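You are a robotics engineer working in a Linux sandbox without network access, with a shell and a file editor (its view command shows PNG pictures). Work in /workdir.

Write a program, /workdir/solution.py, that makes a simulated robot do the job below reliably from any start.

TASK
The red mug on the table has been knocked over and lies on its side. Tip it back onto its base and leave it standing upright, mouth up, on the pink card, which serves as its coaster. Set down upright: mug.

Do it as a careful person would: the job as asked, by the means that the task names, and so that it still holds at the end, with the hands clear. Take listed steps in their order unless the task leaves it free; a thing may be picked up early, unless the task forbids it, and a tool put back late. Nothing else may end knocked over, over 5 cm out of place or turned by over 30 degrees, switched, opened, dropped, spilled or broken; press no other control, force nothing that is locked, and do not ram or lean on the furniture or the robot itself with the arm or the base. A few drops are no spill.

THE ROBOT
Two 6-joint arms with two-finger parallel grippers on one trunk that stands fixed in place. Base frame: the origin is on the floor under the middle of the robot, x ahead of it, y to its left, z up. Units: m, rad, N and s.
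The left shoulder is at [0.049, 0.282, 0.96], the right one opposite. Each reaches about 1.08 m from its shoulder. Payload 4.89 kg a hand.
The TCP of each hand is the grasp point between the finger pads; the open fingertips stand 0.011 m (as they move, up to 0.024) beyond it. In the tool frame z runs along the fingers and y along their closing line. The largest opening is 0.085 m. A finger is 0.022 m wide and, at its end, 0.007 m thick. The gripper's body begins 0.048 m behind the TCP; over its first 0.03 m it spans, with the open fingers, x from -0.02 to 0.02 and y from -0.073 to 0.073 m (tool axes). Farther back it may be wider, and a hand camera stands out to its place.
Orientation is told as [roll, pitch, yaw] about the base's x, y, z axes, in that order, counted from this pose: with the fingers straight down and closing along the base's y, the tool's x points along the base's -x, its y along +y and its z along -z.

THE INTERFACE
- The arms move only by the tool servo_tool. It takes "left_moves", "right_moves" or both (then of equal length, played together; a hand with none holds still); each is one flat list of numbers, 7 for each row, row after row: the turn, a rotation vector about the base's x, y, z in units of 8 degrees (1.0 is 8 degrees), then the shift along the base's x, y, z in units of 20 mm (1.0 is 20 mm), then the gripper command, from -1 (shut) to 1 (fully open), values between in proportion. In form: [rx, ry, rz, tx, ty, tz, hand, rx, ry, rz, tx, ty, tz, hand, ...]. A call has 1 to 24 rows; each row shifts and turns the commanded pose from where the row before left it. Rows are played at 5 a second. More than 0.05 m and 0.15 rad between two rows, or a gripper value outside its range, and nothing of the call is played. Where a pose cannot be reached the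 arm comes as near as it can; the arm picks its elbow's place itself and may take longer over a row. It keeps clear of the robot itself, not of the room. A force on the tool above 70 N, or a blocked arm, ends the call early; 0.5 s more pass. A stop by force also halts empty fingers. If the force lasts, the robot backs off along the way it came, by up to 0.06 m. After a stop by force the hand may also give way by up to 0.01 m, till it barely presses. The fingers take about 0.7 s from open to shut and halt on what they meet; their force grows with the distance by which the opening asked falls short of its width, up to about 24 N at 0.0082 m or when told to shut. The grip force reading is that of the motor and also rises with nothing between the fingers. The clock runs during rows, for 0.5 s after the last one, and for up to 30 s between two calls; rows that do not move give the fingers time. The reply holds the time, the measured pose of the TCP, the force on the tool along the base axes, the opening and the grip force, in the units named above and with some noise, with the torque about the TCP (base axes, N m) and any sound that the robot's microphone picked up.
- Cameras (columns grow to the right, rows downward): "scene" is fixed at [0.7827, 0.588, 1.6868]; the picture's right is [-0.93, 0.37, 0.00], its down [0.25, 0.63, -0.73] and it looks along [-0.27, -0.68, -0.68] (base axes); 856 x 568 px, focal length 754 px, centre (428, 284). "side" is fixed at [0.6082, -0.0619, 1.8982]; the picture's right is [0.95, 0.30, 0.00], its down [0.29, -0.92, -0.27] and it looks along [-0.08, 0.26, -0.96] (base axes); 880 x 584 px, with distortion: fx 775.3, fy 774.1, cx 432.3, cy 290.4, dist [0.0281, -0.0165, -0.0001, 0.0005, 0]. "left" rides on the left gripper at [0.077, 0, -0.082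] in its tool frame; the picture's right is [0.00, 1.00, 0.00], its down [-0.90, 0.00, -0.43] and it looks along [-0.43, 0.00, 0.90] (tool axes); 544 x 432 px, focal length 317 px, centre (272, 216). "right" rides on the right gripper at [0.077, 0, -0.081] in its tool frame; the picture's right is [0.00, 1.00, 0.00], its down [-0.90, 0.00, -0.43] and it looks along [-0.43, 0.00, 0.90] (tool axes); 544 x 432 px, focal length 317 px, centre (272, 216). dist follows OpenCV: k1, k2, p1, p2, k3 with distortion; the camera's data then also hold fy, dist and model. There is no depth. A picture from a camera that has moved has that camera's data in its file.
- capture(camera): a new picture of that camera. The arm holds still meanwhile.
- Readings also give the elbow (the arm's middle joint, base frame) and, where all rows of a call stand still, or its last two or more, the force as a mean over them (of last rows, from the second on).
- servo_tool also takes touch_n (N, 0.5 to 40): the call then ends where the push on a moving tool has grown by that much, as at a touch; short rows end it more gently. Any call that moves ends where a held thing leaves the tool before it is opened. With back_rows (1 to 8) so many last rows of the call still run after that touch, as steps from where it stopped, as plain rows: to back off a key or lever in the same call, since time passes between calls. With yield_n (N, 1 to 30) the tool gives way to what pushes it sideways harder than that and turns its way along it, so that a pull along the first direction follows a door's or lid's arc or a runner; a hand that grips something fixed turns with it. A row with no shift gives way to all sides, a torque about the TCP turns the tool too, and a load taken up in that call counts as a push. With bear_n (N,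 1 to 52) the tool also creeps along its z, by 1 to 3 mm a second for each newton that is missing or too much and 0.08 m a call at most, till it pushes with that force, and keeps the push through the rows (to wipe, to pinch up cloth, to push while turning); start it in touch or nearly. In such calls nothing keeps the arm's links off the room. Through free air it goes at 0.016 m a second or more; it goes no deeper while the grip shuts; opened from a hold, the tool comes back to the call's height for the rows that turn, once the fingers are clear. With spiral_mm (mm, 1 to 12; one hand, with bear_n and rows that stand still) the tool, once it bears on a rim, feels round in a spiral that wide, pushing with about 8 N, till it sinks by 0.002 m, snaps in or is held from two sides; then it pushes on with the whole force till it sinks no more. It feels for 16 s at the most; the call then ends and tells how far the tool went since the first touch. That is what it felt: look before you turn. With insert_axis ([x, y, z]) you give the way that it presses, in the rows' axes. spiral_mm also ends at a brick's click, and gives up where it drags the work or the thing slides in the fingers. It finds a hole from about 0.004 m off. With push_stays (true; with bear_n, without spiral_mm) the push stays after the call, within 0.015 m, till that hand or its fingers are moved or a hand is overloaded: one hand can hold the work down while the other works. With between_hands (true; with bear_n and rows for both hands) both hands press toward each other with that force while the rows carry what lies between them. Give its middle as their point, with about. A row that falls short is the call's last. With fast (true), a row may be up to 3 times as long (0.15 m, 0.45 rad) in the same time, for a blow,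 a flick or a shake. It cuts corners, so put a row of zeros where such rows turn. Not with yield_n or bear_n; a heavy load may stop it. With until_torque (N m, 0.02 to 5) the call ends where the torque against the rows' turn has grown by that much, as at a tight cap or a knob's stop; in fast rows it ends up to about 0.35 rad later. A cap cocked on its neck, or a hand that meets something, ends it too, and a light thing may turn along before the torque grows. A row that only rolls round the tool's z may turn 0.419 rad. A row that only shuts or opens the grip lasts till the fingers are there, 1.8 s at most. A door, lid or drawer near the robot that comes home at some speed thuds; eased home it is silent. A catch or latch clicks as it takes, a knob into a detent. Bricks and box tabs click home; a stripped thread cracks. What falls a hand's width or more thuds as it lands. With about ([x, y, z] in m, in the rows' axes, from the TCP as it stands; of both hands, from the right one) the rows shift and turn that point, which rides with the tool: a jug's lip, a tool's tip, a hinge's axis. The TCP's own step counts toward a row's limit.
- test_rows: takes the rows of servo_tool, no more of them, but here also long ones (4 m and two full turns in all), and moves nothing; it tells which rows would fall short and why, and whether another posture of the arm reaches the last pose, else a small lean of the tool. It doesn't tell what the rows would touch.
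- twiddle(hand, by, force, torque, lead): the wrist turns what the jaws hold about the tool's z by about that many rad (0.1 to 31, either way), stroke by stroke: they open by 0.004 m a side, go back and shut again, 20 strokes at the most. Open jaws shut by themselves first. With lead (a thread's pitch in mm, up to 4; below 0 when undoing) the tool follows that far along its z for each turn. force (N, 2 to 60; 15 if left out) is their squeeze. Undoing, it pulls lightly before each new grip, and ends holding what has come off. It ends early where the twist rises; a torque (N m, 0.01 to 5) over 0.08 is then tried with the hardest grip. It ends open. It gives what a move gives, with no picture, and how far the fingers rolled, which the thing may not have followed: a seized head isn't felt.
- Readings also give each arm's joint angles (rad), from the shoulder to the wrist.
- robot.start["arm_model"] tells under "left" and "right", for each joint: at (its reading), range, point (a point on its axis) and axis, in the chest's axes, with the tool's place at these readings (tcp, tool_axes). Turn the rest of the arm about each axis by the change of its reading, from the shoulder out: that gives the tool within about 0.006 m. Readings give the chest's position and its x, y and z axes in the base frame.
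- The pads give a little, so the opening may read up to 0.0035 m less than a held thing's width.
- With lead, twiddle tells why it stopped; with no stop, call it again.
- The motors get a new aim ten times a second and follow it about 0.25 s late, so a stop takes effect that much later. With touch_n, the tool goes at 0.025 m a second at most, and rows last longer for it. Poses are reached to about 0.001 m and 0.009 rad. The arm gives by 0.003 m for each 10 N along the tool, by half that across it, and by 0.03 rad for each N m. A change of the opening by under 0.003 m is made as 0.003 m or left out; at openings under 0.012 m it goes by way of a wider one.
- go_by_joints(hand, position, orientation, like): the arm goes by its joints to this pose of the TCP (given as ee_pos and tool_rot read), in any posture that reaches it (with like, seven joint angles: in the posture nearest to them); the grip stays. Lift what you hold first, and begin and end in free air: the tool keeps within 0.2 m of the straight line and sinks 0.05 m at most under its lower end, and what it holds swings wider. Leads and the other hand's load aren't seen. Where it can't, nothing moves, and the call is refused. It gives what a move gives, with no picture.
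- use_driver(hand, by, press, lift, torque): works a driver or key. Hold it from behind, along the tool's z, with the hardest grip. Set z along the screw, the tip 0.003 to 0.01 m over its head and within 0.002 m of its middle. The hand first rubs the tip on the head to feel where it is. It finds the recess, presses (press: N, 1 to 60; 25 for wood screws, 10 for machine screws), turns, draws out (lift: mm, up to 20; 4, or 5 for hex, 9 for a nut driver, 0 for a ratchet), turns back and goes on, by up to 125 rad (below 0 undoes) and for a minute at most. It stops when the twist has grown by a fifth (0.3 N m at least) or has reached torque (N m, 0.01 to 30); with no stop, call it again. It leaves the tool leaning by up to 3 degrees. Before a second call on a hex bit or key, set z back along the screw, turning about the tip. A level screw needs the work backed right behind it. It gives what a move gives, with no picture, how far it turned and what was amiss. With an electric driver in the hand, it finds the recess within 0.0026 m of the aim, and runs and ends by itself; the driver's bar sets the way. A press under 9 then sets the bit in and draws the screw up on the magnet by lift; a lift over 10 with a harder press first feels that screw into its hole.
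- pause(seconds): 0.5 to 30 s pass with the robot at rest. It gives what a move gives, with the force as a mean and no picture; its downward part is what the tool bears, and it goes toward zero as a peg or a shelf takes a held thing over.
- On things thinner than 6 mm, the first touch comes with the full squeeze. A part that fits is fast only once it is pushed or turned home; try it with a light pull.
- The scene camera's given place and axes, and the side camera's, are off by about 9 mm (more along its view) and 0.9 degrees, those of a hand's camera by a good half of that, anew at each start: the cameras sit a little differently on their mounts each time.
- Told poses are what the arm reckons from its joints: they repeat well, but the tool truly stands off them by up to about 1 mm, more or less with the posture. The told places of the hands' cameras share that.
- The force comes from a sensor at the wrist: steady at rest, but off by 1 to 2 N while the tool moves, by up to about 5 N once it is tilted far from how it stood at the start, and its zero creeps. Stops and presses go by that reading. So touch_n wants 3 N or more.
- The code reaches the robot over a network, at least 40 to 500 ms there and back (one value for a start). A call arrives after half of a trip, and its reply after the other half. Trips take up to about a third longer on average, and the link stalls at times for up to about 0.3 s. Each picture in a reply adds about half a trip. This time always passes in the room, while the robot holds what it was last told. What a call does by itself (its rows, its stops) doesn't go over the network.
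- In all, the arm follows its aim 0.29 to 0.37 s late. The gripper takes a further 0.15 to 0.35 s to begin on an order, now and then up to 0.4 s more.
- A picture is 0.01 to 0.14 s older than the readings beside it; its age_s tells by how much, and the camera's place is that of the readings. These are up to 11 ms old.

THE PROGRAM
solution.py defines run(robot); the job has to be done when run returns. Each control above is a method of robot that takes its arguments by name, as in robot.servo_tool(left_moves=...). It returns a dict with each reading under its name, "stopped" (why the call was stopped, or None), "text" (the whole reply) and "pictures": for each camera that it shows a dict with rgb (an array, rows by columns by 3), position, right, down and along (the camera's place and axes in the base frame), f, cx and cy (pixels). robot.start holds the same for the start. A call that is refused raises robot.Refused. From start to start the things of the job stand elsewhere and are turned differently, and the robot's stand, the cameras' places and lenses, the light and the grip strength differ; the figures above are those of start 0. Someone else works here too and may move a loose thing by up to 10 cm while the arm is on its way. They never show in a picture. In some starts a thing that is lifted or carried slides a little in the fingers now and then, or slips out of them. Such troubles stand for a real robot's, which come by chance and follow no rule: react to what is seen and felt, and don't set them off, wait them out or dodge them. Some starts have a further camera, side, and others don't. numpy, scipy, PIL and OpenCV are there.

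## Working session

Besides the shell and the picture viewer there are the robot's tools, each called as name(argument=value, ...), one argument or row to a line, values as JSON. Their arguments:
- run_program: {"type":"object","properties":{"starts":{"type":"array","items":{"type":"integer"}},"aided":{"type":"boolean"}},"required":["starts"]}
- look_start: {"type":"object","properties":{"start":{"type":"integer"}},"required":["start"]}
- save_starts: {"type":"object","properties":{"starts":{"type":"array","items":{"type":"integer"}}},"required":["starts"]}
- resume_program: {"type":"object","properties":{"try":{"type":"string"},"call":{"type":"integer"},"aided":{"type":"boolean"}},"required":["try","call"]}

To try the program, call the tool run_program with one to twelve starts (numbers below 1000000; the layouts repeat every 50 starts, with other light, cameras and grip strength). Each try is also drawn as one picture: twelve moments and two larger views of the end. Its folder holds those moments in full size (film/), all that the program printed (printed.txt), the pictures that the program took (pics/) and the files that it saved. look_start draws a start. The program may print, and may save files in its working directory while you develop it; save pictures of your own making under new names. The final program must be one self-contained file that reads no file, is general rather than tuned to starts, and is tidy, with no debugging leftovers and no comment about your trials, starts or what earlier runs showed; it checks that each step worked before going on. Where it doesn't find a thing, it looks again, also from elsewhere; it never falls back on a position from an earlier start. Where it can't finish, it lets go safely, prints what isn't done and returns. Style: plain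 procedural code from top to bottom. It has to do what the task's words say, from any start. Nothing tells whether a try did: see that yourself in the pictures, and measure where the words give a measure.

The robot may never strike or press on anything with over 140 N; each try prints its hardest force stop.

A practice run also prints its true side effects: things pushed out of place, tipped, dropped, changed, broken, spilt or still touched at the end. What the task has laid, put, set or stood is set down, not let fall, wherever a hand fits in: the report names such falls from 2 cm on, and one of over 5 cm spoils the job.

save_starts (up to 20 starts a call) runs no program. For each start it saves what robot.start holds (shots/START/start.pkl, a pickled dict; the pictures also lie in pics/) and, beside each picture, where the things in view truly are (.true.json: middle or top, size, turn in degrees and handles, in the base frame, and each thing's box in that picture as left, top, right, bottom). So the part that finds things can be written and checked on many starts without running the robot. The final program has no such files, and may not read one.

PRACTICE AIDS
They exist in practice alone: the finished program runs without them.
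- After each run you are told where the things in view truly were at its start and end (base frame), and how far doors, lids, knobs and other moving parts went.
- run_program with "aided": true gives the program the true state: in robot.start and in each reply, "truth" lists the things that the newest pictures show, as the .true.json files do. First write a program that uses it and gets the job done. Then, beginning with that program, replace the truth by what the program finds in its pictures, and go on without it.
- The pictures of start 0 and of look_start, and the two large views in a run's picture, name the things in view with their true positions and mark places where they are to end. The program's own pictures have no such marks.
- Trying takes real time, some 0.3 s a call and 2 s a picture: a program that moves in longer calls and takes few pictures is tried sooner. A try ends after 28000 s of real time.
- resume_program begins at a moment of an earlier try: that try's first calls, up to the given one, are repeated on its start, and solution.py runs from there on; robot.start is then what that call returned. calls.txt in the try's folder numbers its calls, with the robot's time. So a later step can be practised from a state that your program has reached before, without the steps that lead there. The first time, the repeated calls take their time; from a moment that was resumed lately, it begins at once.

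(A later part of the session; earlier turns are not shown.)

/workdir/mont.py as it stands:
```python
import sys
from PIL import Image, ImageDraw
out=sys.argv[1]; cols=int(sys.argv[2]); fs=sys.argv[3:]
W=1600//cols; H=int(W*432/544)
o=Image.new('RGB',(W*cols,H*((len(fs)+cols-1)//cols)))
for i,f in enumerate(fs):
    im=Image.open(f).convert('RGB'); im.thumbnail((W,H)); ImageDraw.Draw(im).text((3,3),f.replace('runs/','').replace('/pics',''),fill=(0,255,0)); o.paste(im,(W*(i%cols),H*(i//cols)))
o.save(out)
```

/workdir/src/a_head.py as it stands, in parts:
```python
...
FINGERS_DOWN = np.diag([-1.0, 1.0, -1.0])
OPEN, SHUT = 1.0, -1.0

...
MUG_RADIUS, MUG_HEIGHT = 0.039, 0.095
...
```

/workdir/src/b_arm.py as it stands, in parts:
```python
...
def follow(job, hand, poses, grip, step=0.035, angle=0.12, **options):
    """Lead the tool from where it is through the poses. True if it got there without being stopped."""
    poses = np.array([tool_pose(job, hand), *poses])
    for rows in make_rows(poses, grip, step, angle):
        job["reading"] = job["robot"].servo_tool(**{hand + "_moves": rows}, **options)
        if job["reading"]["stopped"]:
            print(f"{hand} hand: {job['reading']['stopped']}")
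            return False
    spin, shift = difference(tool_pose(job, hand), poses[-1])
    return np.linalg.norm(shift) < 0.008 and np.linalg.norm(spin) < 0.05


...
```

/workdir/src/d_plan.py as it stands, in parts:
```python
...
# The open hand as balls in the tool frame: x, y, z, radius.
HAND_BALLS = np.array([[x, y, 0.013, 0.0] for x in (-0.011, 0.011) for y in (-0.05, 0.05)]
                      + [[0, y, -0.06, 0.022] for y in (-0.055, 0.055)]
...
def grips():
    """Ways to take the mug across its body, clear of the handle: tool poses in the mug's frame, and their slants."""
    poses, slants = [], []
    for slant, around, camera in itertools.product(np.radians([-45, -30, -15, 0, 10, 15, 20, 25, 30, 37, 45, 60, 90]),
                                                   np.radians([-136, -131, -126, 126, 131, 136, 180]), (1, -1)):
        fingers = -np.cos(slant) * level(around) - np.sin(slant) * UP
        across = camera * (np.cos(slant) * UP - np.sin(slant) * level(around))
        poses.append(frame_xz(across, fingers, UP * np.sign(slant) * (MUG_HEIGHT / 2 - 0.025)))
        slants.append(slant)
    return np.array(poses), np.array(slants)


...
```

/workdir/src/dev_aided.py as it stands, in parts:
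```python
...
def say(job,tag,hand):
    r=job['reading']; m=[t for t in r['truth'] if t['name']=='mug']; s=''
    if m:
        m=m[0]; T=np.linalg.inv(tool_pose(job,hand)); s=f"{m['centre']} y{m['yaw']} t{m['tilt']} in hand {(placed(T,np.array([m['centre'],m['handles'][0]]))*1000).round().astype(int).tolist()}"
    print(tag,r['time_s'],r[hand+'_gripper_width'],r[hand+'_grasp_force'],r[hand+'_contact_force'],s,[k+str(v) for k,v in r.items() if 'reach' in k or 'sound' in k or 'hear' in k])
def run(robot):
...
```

run_program(
  starts=[1,2,3,4,5,9,12,19],
  aided=true,
)

```text
start 1: the program ran to its end; ended at 96 s after 52 calls; force stops 0; side effects: none; picture: runs/005_start1/film.png
truly, at the start (base frame, m): mug middle [0.748, -0.016, 0.851], turned -73.0 degrees; job card top [0.479, 0.005, 0.822], turned 36.0 degrees; glue bottle middle [0.696, -0.364, 0.907], turned -145.0 degrees; pronged insert middle [0.58, -0.085, 0.856], slid to 0.0 (shut 0.0, open 0.009); leg block middle [0.58, -0.085, 0.835], turned 135.0 degrees
truly, at the end (base frame, m): mug middle [0.49, 0.02, 0.87], turned 49.0 degrees; job card top [0.479, 0.005, 0.822], turned 36.0 degrees; pronged insert middle [0.58, -0.085, 0.856], slid to 0.0 (shut 0.0, open 0.009); leg block middle [0.58, -0.085, 0.835], turned 135.0 degrees; job card middle [0.479, 0.005, 0.821], turned -139.0 degrees; glue bottle middle [0.696, -0.364, 0.907], turned -145.0 degrees
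truly, parts that move: pronged insert slides from 0 (shut) to 9 (open) mm: 0 at the start, 0 to 0 on the way, 0 at the end; third standing dowel slides from 0 (shut) to 12 (open) mm: 0 at the start, 0 to 0 on the way, 0 at the end; second rail bolt slides from 0 (shut) to 6 (open) mm: 0 at the start, 0 to 0 on the way, 0 at the end; second standing dowel slides from 0 (shut) to 12 (open) mm: 0 at the start, 0 to 0 on the way, 0 at the end; first rail bolt slides from 0 (shut) to 6 (open) mm: 0 at the start, 0 to 0 on the way, 0 at the end
left 30.0 [[13.0, 63.0, 35.0, 77.0, 64.0, -158.0], [44.0, 51.0, 59.0, 56.0, 121.0, -21.0]]
pre 21.1 0.0852 0.1 [0.0, 0.6, 0.8] [0.748, -0.016, 0.851] y-73.0 t89 in hand [[17, 14, 96], [42, 54, 122]] []
shut 27.7 0.0776 30.5 [-0.5, 0.5, 3.9] [0.748, -0.016, 0.851] y-73.0 t89 in hand [[-13, 14, 23], [11, 55, 48]] []
left hand: stopped in row 7 (left hand): the held thing left the tool; the commanded pose is now the measured one
lift 29.9 0.058 4.2 [-0.7, 4.5, 5.7] [0.778, -0.014, 0.851] y-65.0 t89 in hand [[37, 9, 49], [67, 48, 71]] []
open 32.8 0.0848 0.1 [0.3, 0.8, 0.5] [0.785, -0.031, 0.851] y-66.0 t89 in hand [[42, 26, 54], [71, 66, 77]] []
away 35.4 0.0848 0.1 [0.4, 0.4, 0.1] [0.785, -0.031, 0.851] y-66.0 t89 in hand [[76, 26, 136], [105, 66, 159]] []
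off by [ 0.299 -0.021]
left 30.0 [[12.0, 65.0, 33.0, 82.0, 58.0, -154.0], [45.0, 50.0, 62.0, 59.0, 125.0, -23.0]]
pre 62.6 0.0848 0.1 [0.1, -0.2, 0.8] [0.785, -0.031, 0.851] y-66.0 t89 in hand [[19, 13, 97], [46, 51, 127]] []
shut 68.7 0.0784 31.1 [1.1, 0.8, 0.4] [0.785, -0.03, 0.851] y-66.0 t89 in hand [[-13, 12, 23], [13, 50, 52]] []
lift 71.0 0.0784 30.9 [0.1, 0.2, -2.7] [0.784, -0.031, 0.9] y-66.0 t89 in hand [[-14, 12, 24], [12, 50, 52]] []
carry 74.1 0.0784 30.8 [1.4, 1.6, -2.8] [0.689, -0.013, 0.921] y-33.0 t82 in hand [[-13, 13, 24], [12, 50, 52]] []
carry 77.0 0.0784 30.6 [0.6, 2.3, -1.9] [0.59, 0.009, 0.918] y48.0 t45 in hand [[-13, 13, 23], [12, 50, 52]] []
carry 79.8 0.0784 30.5 [-0.1, 3.3, -2.3] [0.49, 0.019, 0.917] y49.0 t1 in hand [[-13, 12, 24], [12, 50, 52]] []
left hand: stopped in row 6 (left hand): the force on the tool changed by as much as was asked; the commanded pose now lies on the row's line, as far along as the tool got
touch 84.0 0.0784 30.5 [-1.0, 2.9, -2.0] [0.49, 0.02, 0.87] y49.0 t1 in hand [[-13, 12, 23], [13, 51, 52]] []
open 85.8 0.0852 0.1 [-0.6, 2.6, 1.1] [0.49, 0.02, 0.87] y49.0 t0 in hand [[-13, 12, 23], [13, 50, 52]] []
away 88.3 0.0852 0.1 [-0.8, 2.9, 0.0] [0.49, 0.02, 0.87] y49.0 t0 in hand [[-79, 12, 85], [-52, 50, 114]] []
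off by [-0.001  0.001]

start 2: the program ran to its end; ended at 98 s after 53 calls; force stops 0; side effects: none; picture: runs/005_start2/film.png
truly, at the start (base frame, m): mug middle [0.748, 0.055, 0.851], turned -73.0 degrees; job card top [0.331, 0.064, 0.822], turned -15.0 degrees; pronged insert middle [0.58, -0.014, 0.856], slid to 0.0 (shut 0.0, open 0.009); job card middle [0.331, 0.064, 0.821], turned 170.0 degrees
truly, at the end (base frame, m): mug middle [0.312, 0.061, 0.87], turned -177.0 degrees; job card top [0.331, 0.064, 0.822], turned -15.0 degrees; job card middle [0.331, 0.064, 0.821], turned 170.0 degrees; pronged insert middle [0.58, -0.014, 0.856], slid to 0.0 (shut 0.0, open 0.009); leg block middle [0.58, -0.014, 0.835], turned 135.0 degrees
truly, parts that move: pronged insert slides from 0 (shut) to 9 (open) mm: 0 at the start, 0 to 0 on the way, 0 at the end; third standing dowel slides from 0 (shut) to 12 (open) mm: 0 at the start, 0 to 0 on the way, 0 at the end; second standing dowel slides from 0 (shut) to 12 (open) mm: 0 at the start, 0 to 0 on the way, 0 at the end; second rail bolt slides from 0 (shut) to 6 (open) mm: 0 at the start, 0 to 0 on the way, 0 at the end
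left 30.0 [[10.0, 60.0, 40.0, 75.0, 70.0, -160.0], [54.0, 32.0, 94.0, 74.0, 126.0, -24.0]]
pre 22.4 0.0851 0.1 [0.5, 0.3, -2.0] [0.748, 0.055, 0.851] y-73.0 t89 in hand [[18, 15, 94], [41, 59, 117]] []
shut 28.6 0.0781 35.6 [1.0, 1.2, -1.7] [0.747, 0.056, 0.851] y-72.0 t89 in hand [[-14, 14, 22], [9, 58, 45]] []
lift 31.0 0.0774 34.9 [0.2, 0.0, -5.3] [0.749, 0.056, 0.897] y-71.0 t87 in hand [[-13, 14, 23], [11, 58, 45]] []
carry 33.7 0.0774 34.8 [0.3, -1.0, -3.8] [0.618, 0.066, 0.918] y-38.0 t77 in hand [[-13, 14, 23], [12, 58, 45]] []
left hand: stopped in row 5 (left hand): the held thing left the tool; the commanded pose is now the measured one
carry 35.2 0.0589 2.4 [0.8, -0.4, -0.3] [0.701, 0.071, 0.852] y-139.0 t89 in hand [[75, 135, 15], [26, 147, 32]] []
open 37.6 0.0848 0.0 [0.8, -0.7, -0.1] [0.7, 0.068, 0.851] y-139.0 t89 in hand [[73, 136, 15], [25, 152, 36]] []
away 40.1 0.0848 0.1 [0.1, -0.4, -0.5] [0.7, 0.068, 0.851] y-139.0 t89 in hand [[76, 136, 105], [29, 151, 126]] []
off by [0.382 0.015]
left 20.0 [[19.0, 57.0, 43.0, 78.0, 93.0, 149.0], [5.0, 17.0, 126.0, 88.0, 36.0, 30.0]]
pre 65.5 0.0848 0.0 [0.1, 0.0, 0.3] [0.7, 0.068, 0.851] y-139.0 t89 in hand [[4, 16, 95], [21, 59, 122]] []
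shut 71.6 0.0781 35.9 [-0.2, 0.0, 3.2] [0.701, 0.069, 0.851] y-139.0 t89 in hand [[-17, 14, 19], [1, 58, 46]] []
lift 73.9 0.0781 35.3 [0.3, -0.2, -3.6] [0.701, 0.069, 0.898] y-139.0 t89 in hand [[-17, 14, 19], [1, 58, 46]] []
carry 76.5 0.0781 35.7 [0.9, 0.4, -4.9] [0.576, 0.066, 0.92] y-157.0 t72 in hand [[-17, 14, 20], [2, 58, 46]] []
carry 79.2 0.0781 35.8 [1.2, 1.7, -6.2] [0.442, 0.067, 0.934] y-175.0 t38 in hand [[-18, 15, 19], [1, 58, 45]] []
carry 81.7 0.0771 33.2 [0.0, 2.7, -7.3] [0.313, 0.062, 0.918] y-177.0 t1 in hand [[-17, 13, 19], [2, 56, 48]] []
left hand: stopped in row 6 (left hand): the force on the tool changed by as much as was asked; the commanded pose now lies on the row's line, as far along as the tool got
touch 86.0 0.0771 33.3 [0.1, 1.7, -6.8] [0.312, 0.061, 0.871] y-178.0 t2 in hand [[-17, 14, 20], [2, 56, 48]] []
open 87.7 0.0851 0.1 [0.4, 1.6, -3.9] [0.312, 0.061, 0.87] y-177.0 t0 in hand [[-17, 14, 21], [1, 55, 49]] []
away 90.3 0.0851 0.1 [0.9, 2.1, -4.8] [0.312, 0.061, 0.87] y-177.0 t0 in hand [[-92, 14, 72], [-73, 55, 100]] []
off by [-0.    -0.002]

start 3: the program ran to its end; ended at 100 s after 52 calls; force stops 0; side effects: mug was dropped, not set down; picture: runs/005_start3/film.png
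truly, at the start (base frame, m): mug middle [0.783, 0.019, 0.851], turned -73.0 degrees; job card top [0.448, 0.143, 0.822], turned -88.0 degrees
truly, at the end (base frame, m): mug middle [-0.05, 0.892, 0.036], turned -31.0 degrees; job card top [0.45, 0.142, 0.822], turned -85.0 degrees; job card middle [0.45, 0.142, 0.821], turned 100.0 degrees; pronged insert middle [0.615, -0.05, 0.856], slid to 0.0 (shut 0.0, open 0.009); leg block middle [0.615, -0.05, 0.835], turned 135.0 degrees
truly, parts that move: pronged insert slides from 0 (shut) to 9 (open) mm: 0 at the start, 0 to 0 on the way, 0 at the end; third standing dowel slides from 0 (shut) to 12 (open) mm: 0 at the start, 0 to 0 on the way, 0 at the end; second standing dowel slides from 0 (shut) to 12 (open) mm: 0 at the start, 0 to 0 on the way, 0 at the end; second rail bolt slides from 0 (shut) to 6 (open) mm: 0 at the start, 0 to 0 on the way, 0 at the end
left 25.0 [[11.0, 63.0, 34.0, 80.0, 67.0, -159.0], [35.0, 40.0, 82.0, 62.0, 122.0, -17.0]]
pre 21.9 0.0853 0.1 [-0.6, -1.0, 1.2] [0.783, 0.019, 0.851] y-73.0 t89 in hand [[12, 14, 97], [34, 55, 125]] []
shut 28.4 0.0775 31.8 [-2.3, -0.4, 2.1] [0.783, 0.019, 0.851] y-73.0 t89 in hand [[-16, 15, 21], [6, 55, 49]] []
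left hand: stopped in row 7 (left hand): the held thing left the tool; the commanded pose is now the measured one
lift 30.9 0.0251 0.0 [-4.4, 4.3, 15.0] [0.804, 0.009, 0.851] y-70.0 t89 in hand [[25, 17, 69], [48, 58, 97]] []
open 34.0 0.0849 0.1 [-0.9, -1.2, 0.7] [0.805, 0.008, 0.851] y-71.0 t89 in hand [[26, 15, 72], [50, 55, 101]] []
away 36.5 0.0849 0.0 [-1.2, -0.7, 1.1] [0.805, 0.008, 0.851] y-71.0 t89 in hand [[52, 22, 146], [75, 63, 173]] []
off by [ 0.351 -0.119]
left 25.0 [[10.0, 65.0, 31.0, 82.0, 62.0, -159.0], [36.0, 39.0, 85.0, 64.0, 125.0, -19.0]]
pre 64.8 0.0849 0.0 [-0.7, -1.1, 1.1] [0.805, 0.008, 0.851] y-71.0 t89 in hand [[12, 14, 97], [35, 52, 128]] []
shut 71.3 0.0787 32.1 [-0.4, -0.5, 1.0] [0.804, 0.008, 0.851] y-71.0 t89 in hand [[-16, 13, 23], [8, 51, 55]] []
lift 74.1 0.0753 31.1 [-0.9, -1.3, -2.3] [0.818, 0.001, 0.865] y-47.0 t71 in hand [[10, 11, 50], [50, 39, 74]] []
carry 77.0 0.0744 28.5 [-0.5, 0.3, -1.4] [0.701, 0.086, 0.889] y19.0 t50 in hand [[21, 11, 49], [64, 41, 62]] []
carry 80.5 0.0728 31.0 [0.2, 2.2, 0.0] [0.571, 0.159, 0.912] y57.0 t32 in hand [[21, 12, 51], [62, 44, 65]] []
carry 83.4 0.0728 30.8 [1.2, 1.9, 1.7] [0.447, 0.2, 0.936] y61.0 t32 in hand [[20, 13, 52], [60, 45, 68]] []
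left hand: stopped in row 7 (left hand): the force on the tool changed by as much as was asked; the commanded pose now lies on the row's line, as far along as the tool got
touch 87.6 0.0725 30.3 [1.0, 1.9, 1.9] [0.446, 0.2, 0.887] y62.0 t32 in hand [[19, 12, 52], [60, 45, 67]] []
open 89.3 0.0853 0.1 [0.9, 1.9, 4.7] [-0.192, 0.735, 0.047] y142.0 t90 in hand [[-457, -477, 1018], [-473, -510, 1058]] ['heardthud, thud']
away 91.8 0.0853 0.0 [0.8, 1.9, 4.5] [-0.05, 0.892, 0.036] y-31.0 t89 in hand [[-487, -300, 1186], [-508, -257, 1160]] []
off by [-0.515  0.759]

start 4: the program ran to its end; ended at 56 s after 31 calls; force stops 0; side effects: none; picture: runs/005_start4/film.png
truly, at the start (base frame, m): mug middle [0.748, 0.055, 0.851], turned -73.0 degrees; job card top [0.39, 0.018, 0.822], turned 76.0 degrees
truly, at the end (base frame, m): mug middle [0.401, 0.038, 0.87], turned 42.0 degrees; job card top [0.39, 0.019, 0.822], turned 76.0 degrees; job card middle [0.39, 0.019, 0.821], turned -99.0 degrees; pronged insert middle [0.58, -0.014, 0.856], slid to 0.0 (shut 0.0, open 0.009); leg block middle [0.58, -0.014, 0.835], turned 135.0 degrees; glue bottle middle [0.696, -0.293, 0.907], turned -145.0 degrees
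truly, parts that move: pronged insert slides from 0 (shut) to 9 (open) mm: 0 at the start, 0 to 0 on the way, 0 at the end; third standing dowel slides from 0 (shut) to 12 (open) mm: 0 at the start, 0 to 0 on the way, 0 at the end; second standing dowel slides from 0 (shut) to 12 (open) mm: 0 at the start, 0 to 0 on the way, 0 at the end; second rail bolt slides from 0 (shut) to 6 (open) mm: 0 at the start, 0 to 0 on the way, 0 at the end; fourth bottom nail slides from 0 (shut) to 12 (open) mm: 0 at the start, 0 to 0 on the way, 0 at the end
left 30.0 [[10.0, 60.0, 40.0, 75.0, 70.0, -160.0], [50.0, 42.0, 76.0, 64.0, 121.0, -20.0]]
pre 22.2 0.0851 0.0 [0.7, 0.6, -0.1] [0.748, 0.055, 0.851] y-73.0 t89 in hand [[18, 16, 94], [41, 60, 117]] []
shut 28.9 0.0781 22.9 [0.1, 0.9, 3.7] [0.748, 0.056, 0.851] y-73.0 t89 in hand [[-14, 14, 22], [9, 58, 45]] []
lift 31.2 0.0774 22.3 [0.4, 0.9, -3.6] [0.747, 0.056, 0.895] y-71.0 t86 in hand [[-12, 14, 25], [11, 58, 46]] []
carry 34.0 0.0774 21.6 [1.4, 1.2, -4.4] [0.637, 0.051, 0.918] y-36.0 t78 in hand [[-13, 14, 25], [11, 58, 45]] []
carry 36.9 0.0774 22.5 [1.8, 1.3, -4.4] [0.52, 0.048, 0.916] y36.0 t43 in hand [[-12, 14, 24], [11, 58, 46]] []
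carry 39.6 0.0774 22.3 [1.3, 0.5, -3.2] [0.404, 0.034, 0.917] y39.0 t4 in hand [[-13, 15, 25], [11, 58, 46]] []
left hand: stopped in row 6 (left hand): the force on the tool changed by as much as was asked; the commanded pose now lies on the row's line, as far along as the tool got
touch 43.8 0.0774 22.5 [1.4, 0.3, -3.3] [0.403, 0.034, 0.873] y40.0 t4 in hand [[-13, 15, 24], [11, 58, 46]] []
open 45.6 0.0851 0.2 [1.3, 0.9, 0.0] [0.401, 0.038, 0.87] y42.0 t0 in hand [[-13, 13, 30], [10, 55, 54]] []
away 48.1 0.0851 0.2 [0.6, 0.9, -0.6] [0.401, 0.038, 0.87] y42.0 t0 in hand [[-79, 12, 90], [-56, 55, 115]] []
off by [-0.003  0.006]

start 5: the program ran to its end; ended at 58 s after 31 calls; force stops 0; side effects: none; picture: runs/005_start5/film.png
truly, at the start (base frame, m): mug middle [0.748, -0.016, 0.851], turned -73.0 degrees; job card top [0.448, -0.007, 0.822], turned -114.0 degrees; glue bottle middle [0.696, -0.364, 0.907], turned -145.0 degrees; pronged insert middle [0.58, -0.085, 0.856], slid to 0.0 (shut 0.0, open 0.009); leg block middle [0.58, -0.085, 0.835], turned 135.0 degrees
truly, at the end (base frame, m): mug middle [0.464, 0.029, 0.87], turned 43.0 degrees; job card top [0.448, -0.002, 0.822], turned -112.0 degrees; pronged insert middle [0.58, -0.085, 0.856], slid to 0.0 (shut 0.0, open 0.009); job card middle [0.448, -0.002, 0.821], turned 73.0 degrees; leg block middle [0.58, -0.085, 0.835], turned 135.0 degrees; glue bottle middle [0.696, -0.364, 0.907], turned -145.0 degrees
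truly, parts that move: pronged insert slides from 0 (shut) to 9 (open) mm: 0 at the start, 0 to 0 on the way, 0 at the end; third standing dowel slides from 0 (shut) to 12 (open) mm: 0 at the start, 0 to 0 on the way, 0 at the end; second standing dowel slides from 0 (shut) to 12 (open) mm: 0 at the start, 0 to 0 on the way, 0 at the end; second rail bolt slides from 0 (shut) to 6 (open) mm: 0 at the start, 0 to 0 on the way, 0 at the end
left 30.0 [[13.0, 63.0, 35.0, 77.0, 64.0, -158.0], [48.0, 47.0, 67.0, 62.0, 126.0, -25.0]]
pre 22.7 0.0853 0.0 [-1.0, 1.1, 1.5] [0.748, -0.016, 0.851] y-73.0 t89 in hand [[19, 15, 96], [44, 55, 121]] []
shut 29.2 0.0775 21.7 [-1.5, 1.7, 1.0] [0.748, -0.015, 0.851] y-73.0 t89 in hand [[-14, 13, 22], [10, 55, 49]] []
lift 31.8 0.0775 21.9 [-0.8, 1.7, -2.3] [0.746, -0.016, 0.9] y-73.0 t90 in hand [[-14, 14, 23], [10, 55, 49]] []
carry 34.6 0.0775 21.8 [-0.2, 0.5, -2.8] [0.655, -0.007, 0.921] y-38.0 t80 in hand [[-14, 13, 23], [10, 54, 49]] []
carry 37.6 0.0772 20.8 [0.6, 0.0, -3.4] [0.56, 0.007, 0.916] y36.0 t42 in hand [[-12, 14, 25], [15, 55, 48]] []
carry 40.5 0.0772 20.9 [2.3, -1.6, -3.6] [0.462, 0.011, 0.916] y38.0 t7 in hand [[-12, 14, 28], [16, 55, 50]] []
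left hand: stopped in row 5 (left hand): the force on the tool changed by as much as was asked; the commanded pose now lies on the row's line, as far along as the tool got
touch 44.8 0.0772 21.6 [2.1, -1.7, -3.4] [0.462, 0.012, 0.875] y38.0 t7 in hand [[-11, 14, 28], [15, 56, 50]] []
open 46.4 0.0853 0.1 [1.9, -1.8, -0.5] [0.464, 0.029, 0.87] y43.0 t0 in hand [[-7, 16, 46], [18, 56, 73]] []
away 49.0 0.0853 0.0 [1.6, -1.0, -1.7] [0.464, 0.029, 0.87] y43.0 t0 in hand [[-72, 15, 107], [-47, 55, 134]] []
off by [0.002 0.018]

start 9: the program ran to its end; ended at 65 s after 31 calls; force stops 0; side effects: none; picture: runs/005_start9/film.png
truly, at the start (base frame, m): mug middle [0.819, -0.016, 0.851], turned -73.0 degrees; job card top [0.564, 0.005, 0.822], turned 108.0 degrees
truly, at the end (base frame, m): mug middle [0.546, 0.011, 0.87], turned 159.0 degrees; job card top [0.564, 0.005, 0.822], turned 108.0 degrees; pronged insert middle [0.651, -0.085, 0.856], slid to 0.0 (shut 0.0, open 0.009); leg block middle [0.651, -0.085, 0.835], turned 135.0 degrees; job card middle [0.564, 0.005, 0.821], turned -67.0 degrees; glue bottle middle [0.767, -0.364, 0.907], turned -145.0 degrees
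truly, parts that move: pronged insert slides from 0 (shut) to 9 (open) mm: 0 at the start, 0 to 0 on the way, 0 at the end; third standing dowel slides from 0 (shut) to 12 (open) mm: 0 at the start, 0 to 0 on the way, 0 at the end; second standing dowel slides from 0 (shut) to 12 (open) mm: 0 at the start, 0 to 0 on the way, 0 at the end; second rail bolt slides from 0 (shut) to 6 (open) mm: 0 at the start, 0 to 0 on the way, 0 at the end
left 15.0 [[13.0, 63.0, 37.0, 95.0, 66.0, -154.0], [14.0, 60.0, 48.0, 37.0, 53.0, 12.0]]
pre 24.4 0.0852 0.3 [0.5, -0.3, 1.1] [0.819, -0.016, 0.851] y-73.0 t89 in hand [[-2, 13, 97], [16, 50, 132]] []
shut 32.0 0.0785 26.6 [-0.1, -0.5, 3.6] [0.819, -0.015, 0.851] y-73.0 t89 in hand [[-18, 13, 20], [0, 51, 55]] []
lift 34.8 0.0785 26.9 [0.1, -0.7, -2.6] [0.819, -0.016, 0.898] y-73.0 t89 in hand [[-18, 13, 20], [0, 50, 54]] []
carry 38.6 0.0785 27.1 [1.0, -0.2, -2.1] [0.741, -0.006, 0.923] y-48.0 t105 in hand [[-18, 13, 20], [0, 51, 55]] []
carry 42.6 0.0785 26.9 [0.4, 0.5, -1.9] [0.641, 0.008, 0.92] y145.0 t65 in hand [[-18, 13, 20], [-1, 51, 54]] []
carry 46.6 0.0785 26.4 [1.0, 0.8, -2.1] [0.546, 0.011, 0.917] y158.0 t1 in hand [[-18, 13, 19], [-1, 50, 54]] []
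left hand: stopped in row 7 (left hand): the force on the tool changed by as much as was asked; the commanded pose now lies on the row's line, as far along as the tool got
touch 51.9 0.0785 26.7 [0.8, 0.8, -1.9] [0.546, 0.01, 0.87] y159.0 t1 in hand [[-19, 12, 20], [0, 51, 54]] []
open 53.9 0.0852 0.0 [0.4, 0.9, 1.3] [0.546, 0.011, 0.87] y159.0 t0 in hand [[-19, 13, 19], [-1, 51, 54]] []
away 56.7 0.0852 0.0 [0.4, 0.5, 0.7] [0.546, 0.011, 0.87] y159.0 t0 in hand [[-96, 12, 64], [-79, 50, 98]] []
off by [-0.    -0.001]

start 12: the program ran to its end; ended at 61 s after 31 calls; force stops 0; side effects: none; picture: runs/005_start12/film.png
truly, at the start (base frame, m): mug middle [0.819, -0.016, 0.851], turned -73.0 degrees; job card top [0.664, 0.09, 0.822], turned -18.0 degrees; pronged insert middle [0.651, -0.085, 0.856], slid to 0.0 (shut 0.0, open 0.009); leg block middle [0.651, -0.085, 0.835], turned 135.0 degrees
truly, at the end (base frame, m): mug middle [0.645, 0.091, 0.87], turned 178.0 degrees; job card top [0.664, 0.09, 0.822], turned -18.0 degrees; pronged insert middle [0.651, -0.085, 0.856], slid to 0.0 (shut 0.0, open 0.009); leg block middle [0.651, -0.085, 0.835], turned 135.0 degrees; job card middle [0.664, 0.09, 0.821], turned 167.0 degrees; glue bottle middle [0.767, -0.364, 0.907], turned -145.0 degrees
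truly, parts that move: pronged insert slides from 0 (shut) to 9 (open) mm: 0 at the start, 0 to 0 on the way, 0 at the end; third standing dowel slides from 0 (shut) to 12 (open) mm: 0 at the start, 0 to 0 on the way, 0 at the end; second standing dowel slides from 0 (shut) to 12 (open) mm: 0 at the start, 0 to 0 on the way, 0 at the end; second rail bolt slides from 0 (shut) to 6 (open) mm: 0 at the start, 0 to 0 on the way, 0 at the end; first standing dowel slides from 0 (shut) to 12 (open) mm: 0 at the start, 0 to 0 on the way, 0 at the end
left 15.0 [[13.0, 63.0, 37.0, 95.0, 66.0, -154.0], [2.0, 61.0, 48.0, 40.0, 46.0, 15.0]]
pre 22.3 0.085 0.0 [-1.1, 0.2, -0.1] [0.819, -0.016, 0.851] y-73.0 t89 in hand [[-3, 13, 97], [16, 50, 132]] []
shut 29.5 0.0788 43.8 [-3.5, -0.4, 2.9] [0.819, -0.015, 0.851] y-73.0 t89 in hand [[-18, 12, 19], [0, 50, 55]] []
lift 32.0 0.0788 44.6 [-1.1, 0.2, -4.1] [0.819, -0.016, 0.899] y-73.0 t90 in hand [[-18, 13, 20], [0, 50, 54]] []
carry 35.6 0.0788 43.5 [-1.7, -0.6, -3.2] [0.773, 0.022, 0.922] y-45.0 t107 in hand [[-18, 13, 20], [0, 51, 55]] []
carry 39.6 0.0788 44.7 [-1.8, 0.0, -2.8] [0.706, 0.061, 0.92] y161.0 t67 in hand [[-18, 13, 20], [0, 51, 55]] []
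carry 43.6 0.0788 44.0 [-3.0, 0.9, -2.9] [0.645, 0.089, 0.917] y180.0 t1 in hand [[-19, 13, 20], [-1, 51, 54]] []
left hand: stopped in row 6 (left hand): the force on the tool changed by as much as was asked; the commanded pose now lies on the row's line, as far along as the tool got
touch 48.1 0.0788 44.2 [-3.9, -0.1, 0.4] [0.644, 0.09, 0.87] y179.0 t1 in hand [[-19, 13, 20], [-1, 50, 54]] []
open 50.0 0.085 0.0 [-3.1, 0.3, 0.5] [0.645, 0.091, 0.87] y178.0 t0 in hand [[-20, 13, 19], [-2, 51, 54]] []
away 52.5 0.085 0.0 [-2.8, 0.0, -0.6] [0.645, 0.091, 0.87] y178.0 t0 in hand [[-98, 13, 64], [-80, 51, 99]] []
off by [-0.  0.]

start 19: the program ran to its end; ended at 53 s after 31 calls; force stops 0; side effects: none; picture: runs/005_start19/film.png
truly, at the start (base frame, m): mug middle [0.819, 0.055, 0.851], turned -73.0 degrees; job card top [0.525, -0.078, 0.822], turned 141.0 degrees; glue bottle middle [0.767, -0.293, 0.907], turned -145.0 degrees
truly, at the end (base frame, m): mug middle [0.505, -0.07, 0.87], turned 153.0 degrees; job card top [0.525, -0.078, 0.822], turned 141.0 degrees; pronged insert middle [0.651, -0.014, 0.856], slid to 0.0 (shut 0.0, open 0.009); job card middle [0.525, -0.078, 0.821], turned -34.0 degrees; leg block middle [0.651, -0.014, 0.835], turned 135.0 degrees; glue bottle middle [0.767, -0.293, 0.907], turned -145.0 degrees
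truly, parts that move: pronged insert slides from 0 (shut) to 9 (open) mm: 0 at the start, 0 to 0 on the way, 0 at the end; third standing dowel slides from 0 (shut) to 12 (open) mm: 0 at the start, 0 to 0 on the way, 0 at the end; second standing dowel slides from 0 (shut) to 12 (open) mm: 0 at the start, 0 to 0 on the way, 0 at the end; second rail bolt slides from 0 (shut) to 6 (open) mm: 0 at the start, 0 to 0 on the way, 0 at the end
left 20.0 [[8.0, 62.0, 38.0, 88.0, 65.0, -161.0], [21.0, 57.0, 52.0, 46.0, 48.0, 19.0]]
pre 20.8 0.0853 0.2 [-0.1, -0.9, 0.1] [0.819, 0.055, 0.851] y-73.0 t89 in hand [[5, 14, 98], [26, 52, 131]] []
shut 27.1 0.0785 22.7 [0.4, -0.5, 0.1] [0.819, 0.055, 0.851] y-73.0 t89 in hand [[-17, 13, 20], [3, 51, 54]] []
lift 29.3 0.0785 22.5 [0.3, -0.4, -3.1] [0.818, 0.055, 0.9] y-72.0 t89 in hand [[-17, 13, 21], [3, 51, 53]] []
carry 32.5 0.0785 23.0 [0.4, -1.6, -3.6] [0.727, 0.017, 0.924] y-49.0 t104 in hand [[-17, 12, 21], [3, 51, 53]] []
carry 36.1 0.0785 23.2 [0.8, -1.5, -4.1] [0.616, -0.023, 0.921] y143.0 t65 in hand [[-17, 12, 22], [3, 50, 55]] []
carry 39.8 0.078 21.6 [1.3, -2.7, -4.7] [0.506, -0.072, 0.916] y156.0 t1 in hand [[-17, 14, 22], [4, 53, 53]] []
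left hand: stopped in row 6 (left hand): the force on the tool changed by as much as was asked; the commanded pose now lies on the row's line, as far along as the tool got
touch 43.5 0.0772 20.1 [0.6, -2.6, -1.7] [0.506, -0.071, 0.87] y153.0 t1 in hand [[-18, 14, 22], [2, 56, 51]] []
open 45.1 0.0853 0.0 [0.5, -2.6, -1.4] [0.505, -0.07, 0.87] y153.0 t0 in hand [[-18, 15, 23], [1, 57, 51]] []
away 47.6 0.0853 0.1 [0.8, -3.1, -2.1] [0.505, -0.07, 0.87] y153.0 t0 in hand [[-93, 15, 74], [-74, 56, 102]] []
off by [-0.003 -0.001]
```

View /workdir/runs/005_start3/film.png

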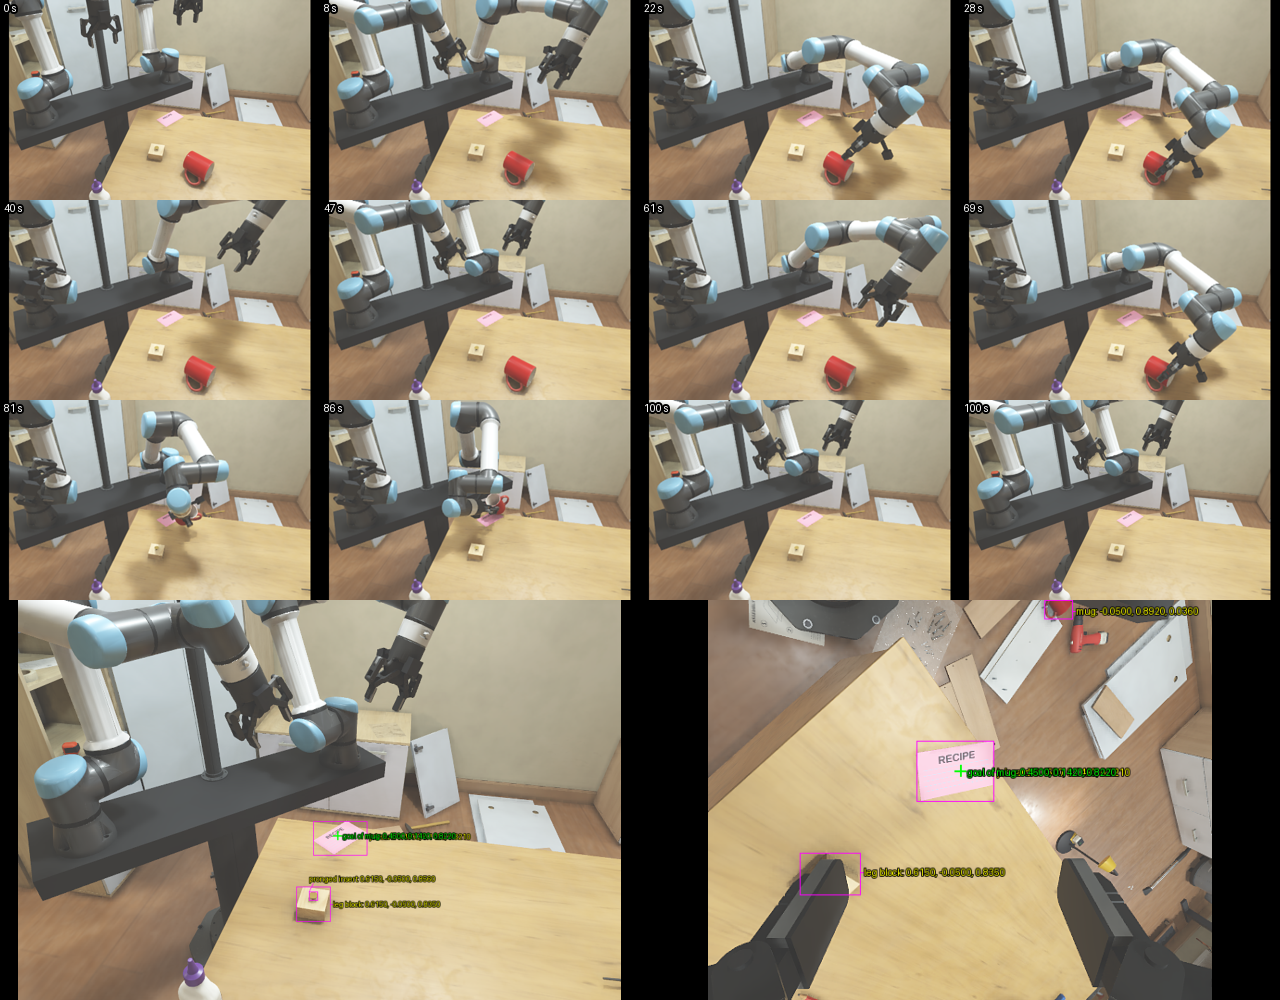

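```bash
cd /workdir; cat > logm.py <<'E'
import pickle,sys
from PIL import Image
import os
os.makedirs('/tmp/lm',exist_ok=True)
fs=[]
for a in sys.argv[2:]:
    run,tags=a.split(':'); L=pickle.load(open(f'runs/{run}/log.pkl','rb'))
    for i,(t,c,r) in enumerate(L):
        if c and (t in tags.split(',') or f'{t}_{c}' in tags.split(',')):
            f=f'/tmp/lm/{run[-7:]}_{i}_{t}_{c}.png'; Image.fromarray(r['pictures'][c]['rgb']).save(f); fs.append(f)
os.system(f'python3 mont.py view/m.png {sys.argv[1]} '+' '.join(fs))
E
python3 logm.py 4 005_start3:over 005_start5:over 005_start9:look_card,look_mug,over,end
```

```text
(no output)
```

View /workdir/view/m.png

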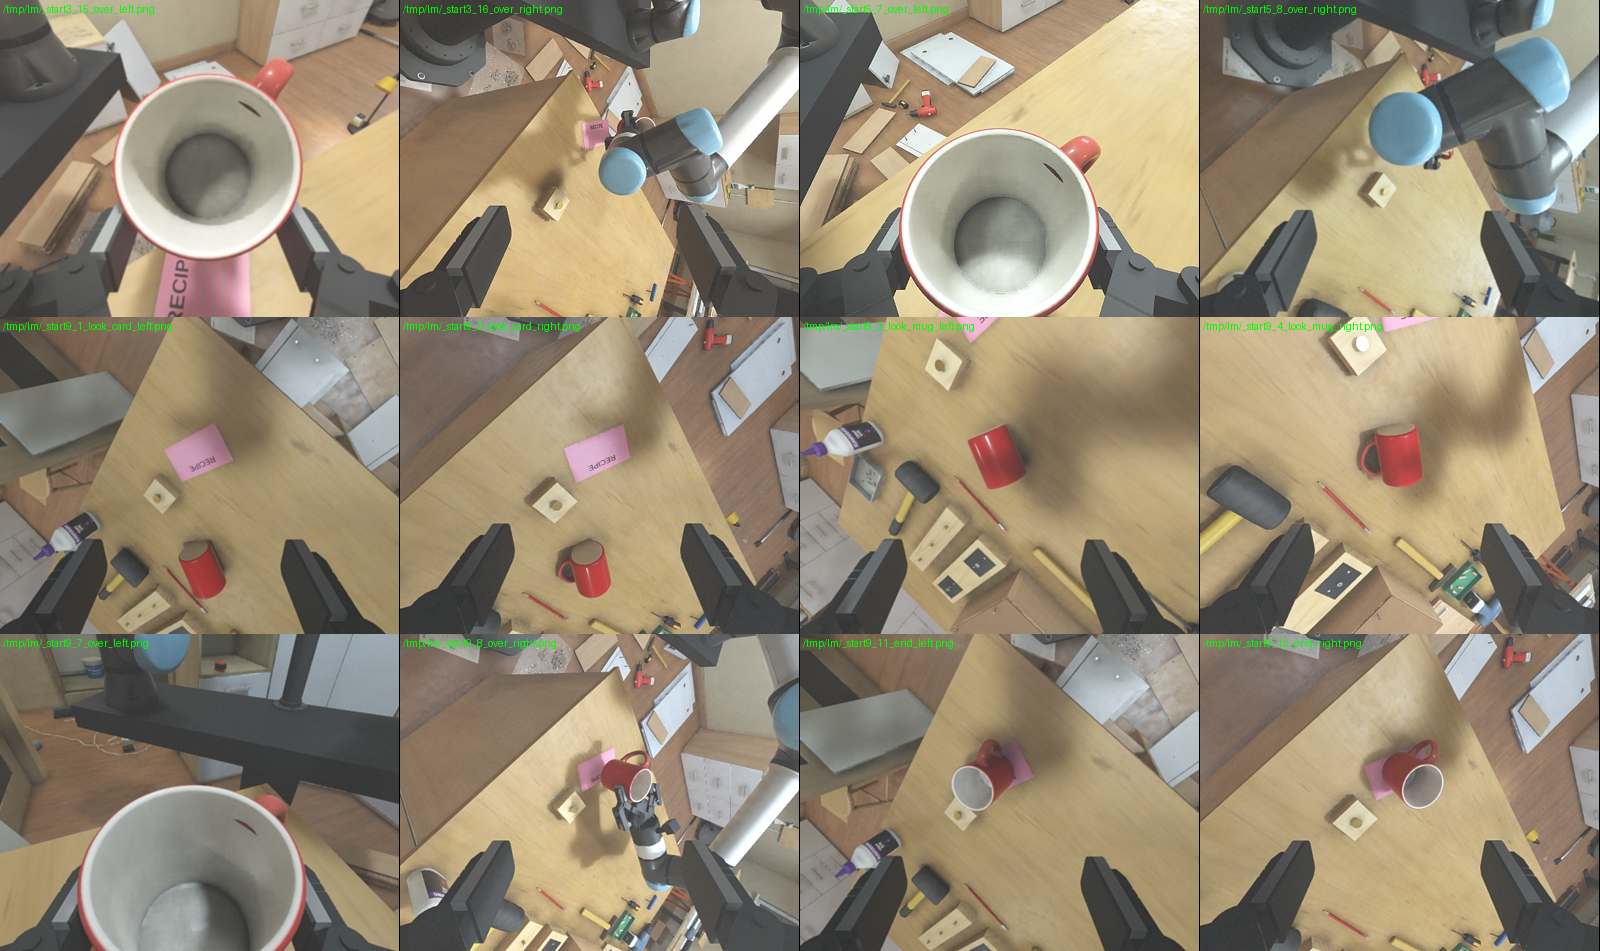

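```bash
cd /workdir; sed -i "s/s=f\"{m\['centre'\]} y{m\['yaw'\]} t{m\['tilt'\]} in hand {(placed(T,np.array(\[m\['centre'\],m\['handles'\]\[0\]\]))\*1000).round().astype(int).tolist()}\"/s=f\"t{m['tilt']} {(placed(T,np.array([m['centre'],m['handles'][0]]))*1000).round().astype(int).ravel()}\"/; s/r\[hand+'_grasp_force'\],r\[hand+'_contact_force'\],s/r[hand+'_grasp_force'],s/" src/dev_aided.py
python3 - <<'E'
s=open('src/a_head.py').read()+open('src/b_arm.py').read()+open('src/d_plan.py').read()+open('src/dev_aided.py').read()
s=s.replace("[-45, -30, -15, 0, 10, 15, 20, 25, 30, 37, 45, 60, 90]","[15]").replace("UP * np.sign(slant) * (MUG_HEIGHT / 2 - 0.025)))","UP * 0.012+0.002*fingers))")
s=s.replace("OPEN, SHUT = 1.0, -1.0","OPEN, SHUT = 1.0, 0.6").replace("-0.011, 0.011) for y","-0.009, 0.009) for y")
s=s.replace("{job['reading']['stopped']}","{job['reading']['stopped'][:70]}").replace("        if ok:\n            t=card","        if ok: return\n        if ok:\n            t=card")
open('solution.py','w').write(s)
E
```

```text
(no output)
```

run_program(
  starts=[1,2,3,5],
  aided=true,
)

```text
start 1: the program ran to its end; ended at 47 s after 27 calls; force stops 0; side effects: none; picture: runs/006_start1/film.png
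truly, at the start (base frame, m): mug middle [0.748, -0.016, 0.851], turned -73.0 degrees; job card top [0.479, 0.005, 0.822], turned 36.0 degrees; glue bottle middle [0.696, -0.364, 0.907], turned -145.0 degrees; pronged insert middle [0.58, -0.085, 0.856], slid to 0.0 (shut 0.0, open 0.009); leg block middle [0.58, -0.085, 0.835], turned 135.0 degrees
truly, at the end (base frame, m): mug middle [0.49, 0.02, 0.87], turned 49.0 degrees; job card top [0.479, 0.005, 0.822], turned 36.0 degrees; job card middle [0.479, 0.005, 0.821], turned -139.0 degrees; pronged insert middle [0.58, -0.085, 0.856], slid to 0.0 (shut 0.0, open 0.009); leg block middle [0.58, -0.085, 0.835], turned 135.0 degrees; glue bottle middle [0.696, -0.364, 0.907], turned -145.0 degrees; pencil middle [0.873, -0.081, 0.824], turned -140.0 degrees
truly, parts that move: pronged insert slides from 0 (shut) to 9 (open) mm: 0 at the start, 0 to 0 on the way, 0 at the end; third standing dowel slides from 0 (shut) to 12 (open) mm: 0 at the start, 0 to 0 on the way, 0 at the end; second rail bolt slides from 0 (shut) to 6 (open) mm: 0 at the start, 0 to 0 on the way, 0 at the end
left 15.0 [[16.0, 52.0, 58.0, 104.0, 70.0, -150.0], [45.0, 62.0, 47.0, 37.0, 125.0, -11.0]]
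pre 21.0 0.0852 0.2 t89 [  8  15  91  25  55 122] []
shut 27.0 0.0772 25.7 t89 [-9 14 14  8 55 46] []
lift 29.4 0.0772 26.1 t89 [-9 14 14  8 54 46] []
carry 32.3 0.0772 26.1 t85 [-8 14 14  8 54 46] []
carry 35.2 0.0772 25.9 t46 [-9 14 14  8 54 45] []
carry 38.2 0.0772 25.8 t1 [-8 13 14  8 54 45] []
left hand: stopped in row 6 (left hand): the force on the tool changed by as much
touch 42.4 0.0772 25.6 t1 [-8 13 14  8 54 45] []
open 44.1 0.0852 0.1 t0 [-9 13 14  7 54 46] []
away 46.6 0.0852 0.1 t0 [-87  14  59 -70  55  91] []
off by [-0.001  0.001]

start 2: the program ran to its end; ended at 49 s after 27 calls; force stops 0; side effects: none; picture: runs/006_start2/film.png
truly, at the start (base frame, m): mug middle [0.748, 0.055, 0.851], turned -73.0 degrees; job card top [0.331, 0.064, 0.822], turned -15.0 degrees; pronged insert middle [0.58, -0.014, 0.856], slid to 0.0 (shut 0.0, open 0.009); job card middle [0.331, 0.064, 0.821], turned 170.0 degrees
truly, at the end (base frame, m): mug middle [0.344, 0.078, 0.87], turned 42.0 degrees; job card top [0.331, 0.063, 0.822], turned -15.0 degrees; job card middle [0.331, 0.063, 0.821], turned 170.0 degrees; pronged insert middle [0.58, -0.014, 0.856], slid to 0.0 (shut 0.0, open 0.009); leg block middle [0.58, -0.014, 0.835], turned 135.0 degrees; glue bottle middle [0.696, -0.293, 0.907], turned -145.0 degrees
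truly, parts that move: pronged insert slides from 0 (shut) to 9 (open) mm: 0 at the start, 0 to 0 on the way, 0 at the end; third standing dowel slides from 0 (shut) to 12 (open) mm: 0 at the start, 0 to 0 on the way, 0 at the end; second standing dowel slides from 0 (shut) to 12 (open) mm: 0 at the start, 0 to 0 on the way, 0 at the end; second rail bolt slides from 0 (shut) to 6 (open) mm: 0 at the start, 0 to 0 on the way, 0 at the end
left 15.0 [[12.0, 49.0, 61.0, 101.0, 75.0, -154.0], [52.0, 44.0, 83.0, 54.0, 123.0, -10.0]]
pre 22.4 0.0851 0.0 t89 [  8  15  90  23  60 118] []
shut 28.6 0.0774 30.6 t89 [-10  14  13   8  58  41] []
lift 30.9 0.0774 30.9 t89 [-9 15 13  7 58 40] []
carry 33.9 0.0774 30.5 t84 [-9 14 13  7 58 40] []
carry 37.6 0.0768 34.9 t45 [-9 14 13  8 57 43] []
carry 40.5 0.0768 35.8 t2 [-9 14 14  8 57 43] []
left hand: stopped in row 6 (left hand): the force on the tool changed by as much
touch 44.6 0.0768 35.5 t2 [-9 14 14  8 56 43] []
open 46.4 0.0851 0.0 t0 [-10  14  14   6  56  44] []
away 48.9 0.0851 0.0 t0 [-88  14  59 -72  56  89] []
off by [-0.001  0.002]

start 3: the program ran to its end; ended at 48 s after 27 calls; force stops 0; side effects: mug was dropped, not set down; picture: runs/006_start3/film.png
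truly, at the start (base frame, m): mug middle [0.783, 0.019, 0.851], turned -73.0 degrees; job card top [0.448, 0.143, 0.822], turned -88.0 degrees
truly, at the end (base frame, m): mug middle [0.267, 1.186, 0.031], turned 69.0 degrees; job card top [0.444, 0.146, 0.822], turned -90.0 degrees; job card middle [0.444, 0.146, 0.821], turned 95.0 degrees; pronged insert middle [0.615, -0.05, 0.856], slid to 0.0 (shut 0.0, open 0.009); leg block middle [0.615, -0.05, 0.835], turned 135.0 degrees; glue bottle middle [0.732, -0.329, 0.907], turned -145.0 degrees
truly, parts that move: pronged insert slides from 0 (shut) to 9 (open) mm: 0 at the start, 0 to 0 on the way, 0 at the end; third standing dowel slides from 0 (shut) to 12 (open) mm: 0 at the start, 0 to 0 on the way, 0 at the end; second standing dowel slides from 0 (shut) to 12 (open) mm: 0 at the start, 0 to 0 on the way, 0 at the end; second rail bolt slides from 0 (shut) to 6 (open) mm: 0 at the start, 0 to 0 on the way, 0 at the end
left 15.0 [[14.0, 56.0, 47.0, 95.0, 75.0, -152.0], [34.0, 47.0, 75.0, 50.0, 121.0, -9.0]]
pre 21.8 0.0853 0.2 t89 [  8  15  91  24  58 119] []
shut 27.8 0.0772 27.6 t89 [-8 15 12  8 59 40] []
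lift 30.0 0.0772 27.7 t90 [-8 15 12  8 59 40] []
carry 32.9 0.0772 27.9 t85 [-8 14 12  7 59 40] []
carry 36.0 0.08 31.3 t73 [35 24 30 36 74  9] []
carry 38.9 0.08 31.6 t109 [35 24 29 35 74  9] []
touch 43.9 0.08 31.8 t109 [35 24 30 36 74  9] []
open 45.4 0.0853 0.1 t114 [-506  118  883 -554  108  906] ['heardthud, thud']
away 47.9 0.0853 0.0 t89 [-626  270 1247 -641  310 1281] ['heardthud']
off by [-0.183  1.024]

start 5: the program ran to its end; ended at 51 s after 27 calls; force stops 0; side effects: none; picture: runs/006_start5/film.png
truly, at the start (base frame, m): mug middle [0.748, -0.016, 0.851], turned -73.0 degrees; job card top [0.448, -0.007, 0.822], turned -114.0 degrees; glue bottle middle [0.696, -0.364, 0.907], turned -145.0 degrees; pronged insert middle [0.58, -0.085, 0.856], slid to 0.0 (shut 0.0, open 0.009); leg block middle [0.58, -0.085, 0.835], turned 135.0 degrees
truly, at the end (base frame, m): mug middle [0.461, 0.007, 0.87], turned 40.0 degrees; job card top [0.448, -0.007, 0.822], turned -114.0 degrees; job card middle [0.448, -0.007, 0.821], turned 71.0 degrees; pronged insert middle [0.58, -0.085, 0.856], slid to 0.0 (shut 0.0, open 0.009); leg block middle [0.58, -0.085, 0.835], turned 135.0 degrees; glue bottle middle [0.696, -0.364, 0.907], turned -145.0 degrees
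truly, parts that move: pronged insert slides from 0 (shut) to 9 (open) mm: 0 at the start, 0 to 0 on the way, 0 at the end; third standing dowel slides from 0 (shut) to 12 (open) mm: 0 at the start, 0 to 0 on the way, 0 at the end; second standing dowel slides from 0 (shut) to 12 (open) mm: 0 at the start, 0 to 0 on the way, 0 at the end; second rail bolt slides from 0 (shut) to 6 (open) mm: 0 at the start, 0 to 0 on the way, 0 at the end
left 15.0 [[17.0, 53.0, 53.0, 99.0, 74.0, -149.0], [48.0, 59.0, 53.0, 40.0, 126.0, -11.0]]
pre 22.7 0.0853 0.0 t89 [  7  15  90  23  59 118] []
shut 29.1 0.0772 18.6 t89 [-8 14 13  8 58 41] []
lift 31.7 0.0772 19.2 t89 [-8 15 14  8 58 40] []
carry 34.7 0.0772 19.1 t82 [-8 14 13  9 58 41] []
carry 37.8 0.0772 18.7 t44 [-7 14 13  9 58 41] []
carry 40.8 0.0772 18.6 t1 [-7 15 14  8 58 41] []
left hand: stopped in row 7 (left hand): the force on the tool changed by as much
touch 45.6 0.0772 19.2 t0 [-8 15 14  9 58 41] []
open 47.2 0.0853 0.1 t0 [-8 14 14  8 58 42] []
away 49.9 0.0853 0.0 t0 [-87  14  57 -71  58  85] []
off by [-0.002  0.002]
```

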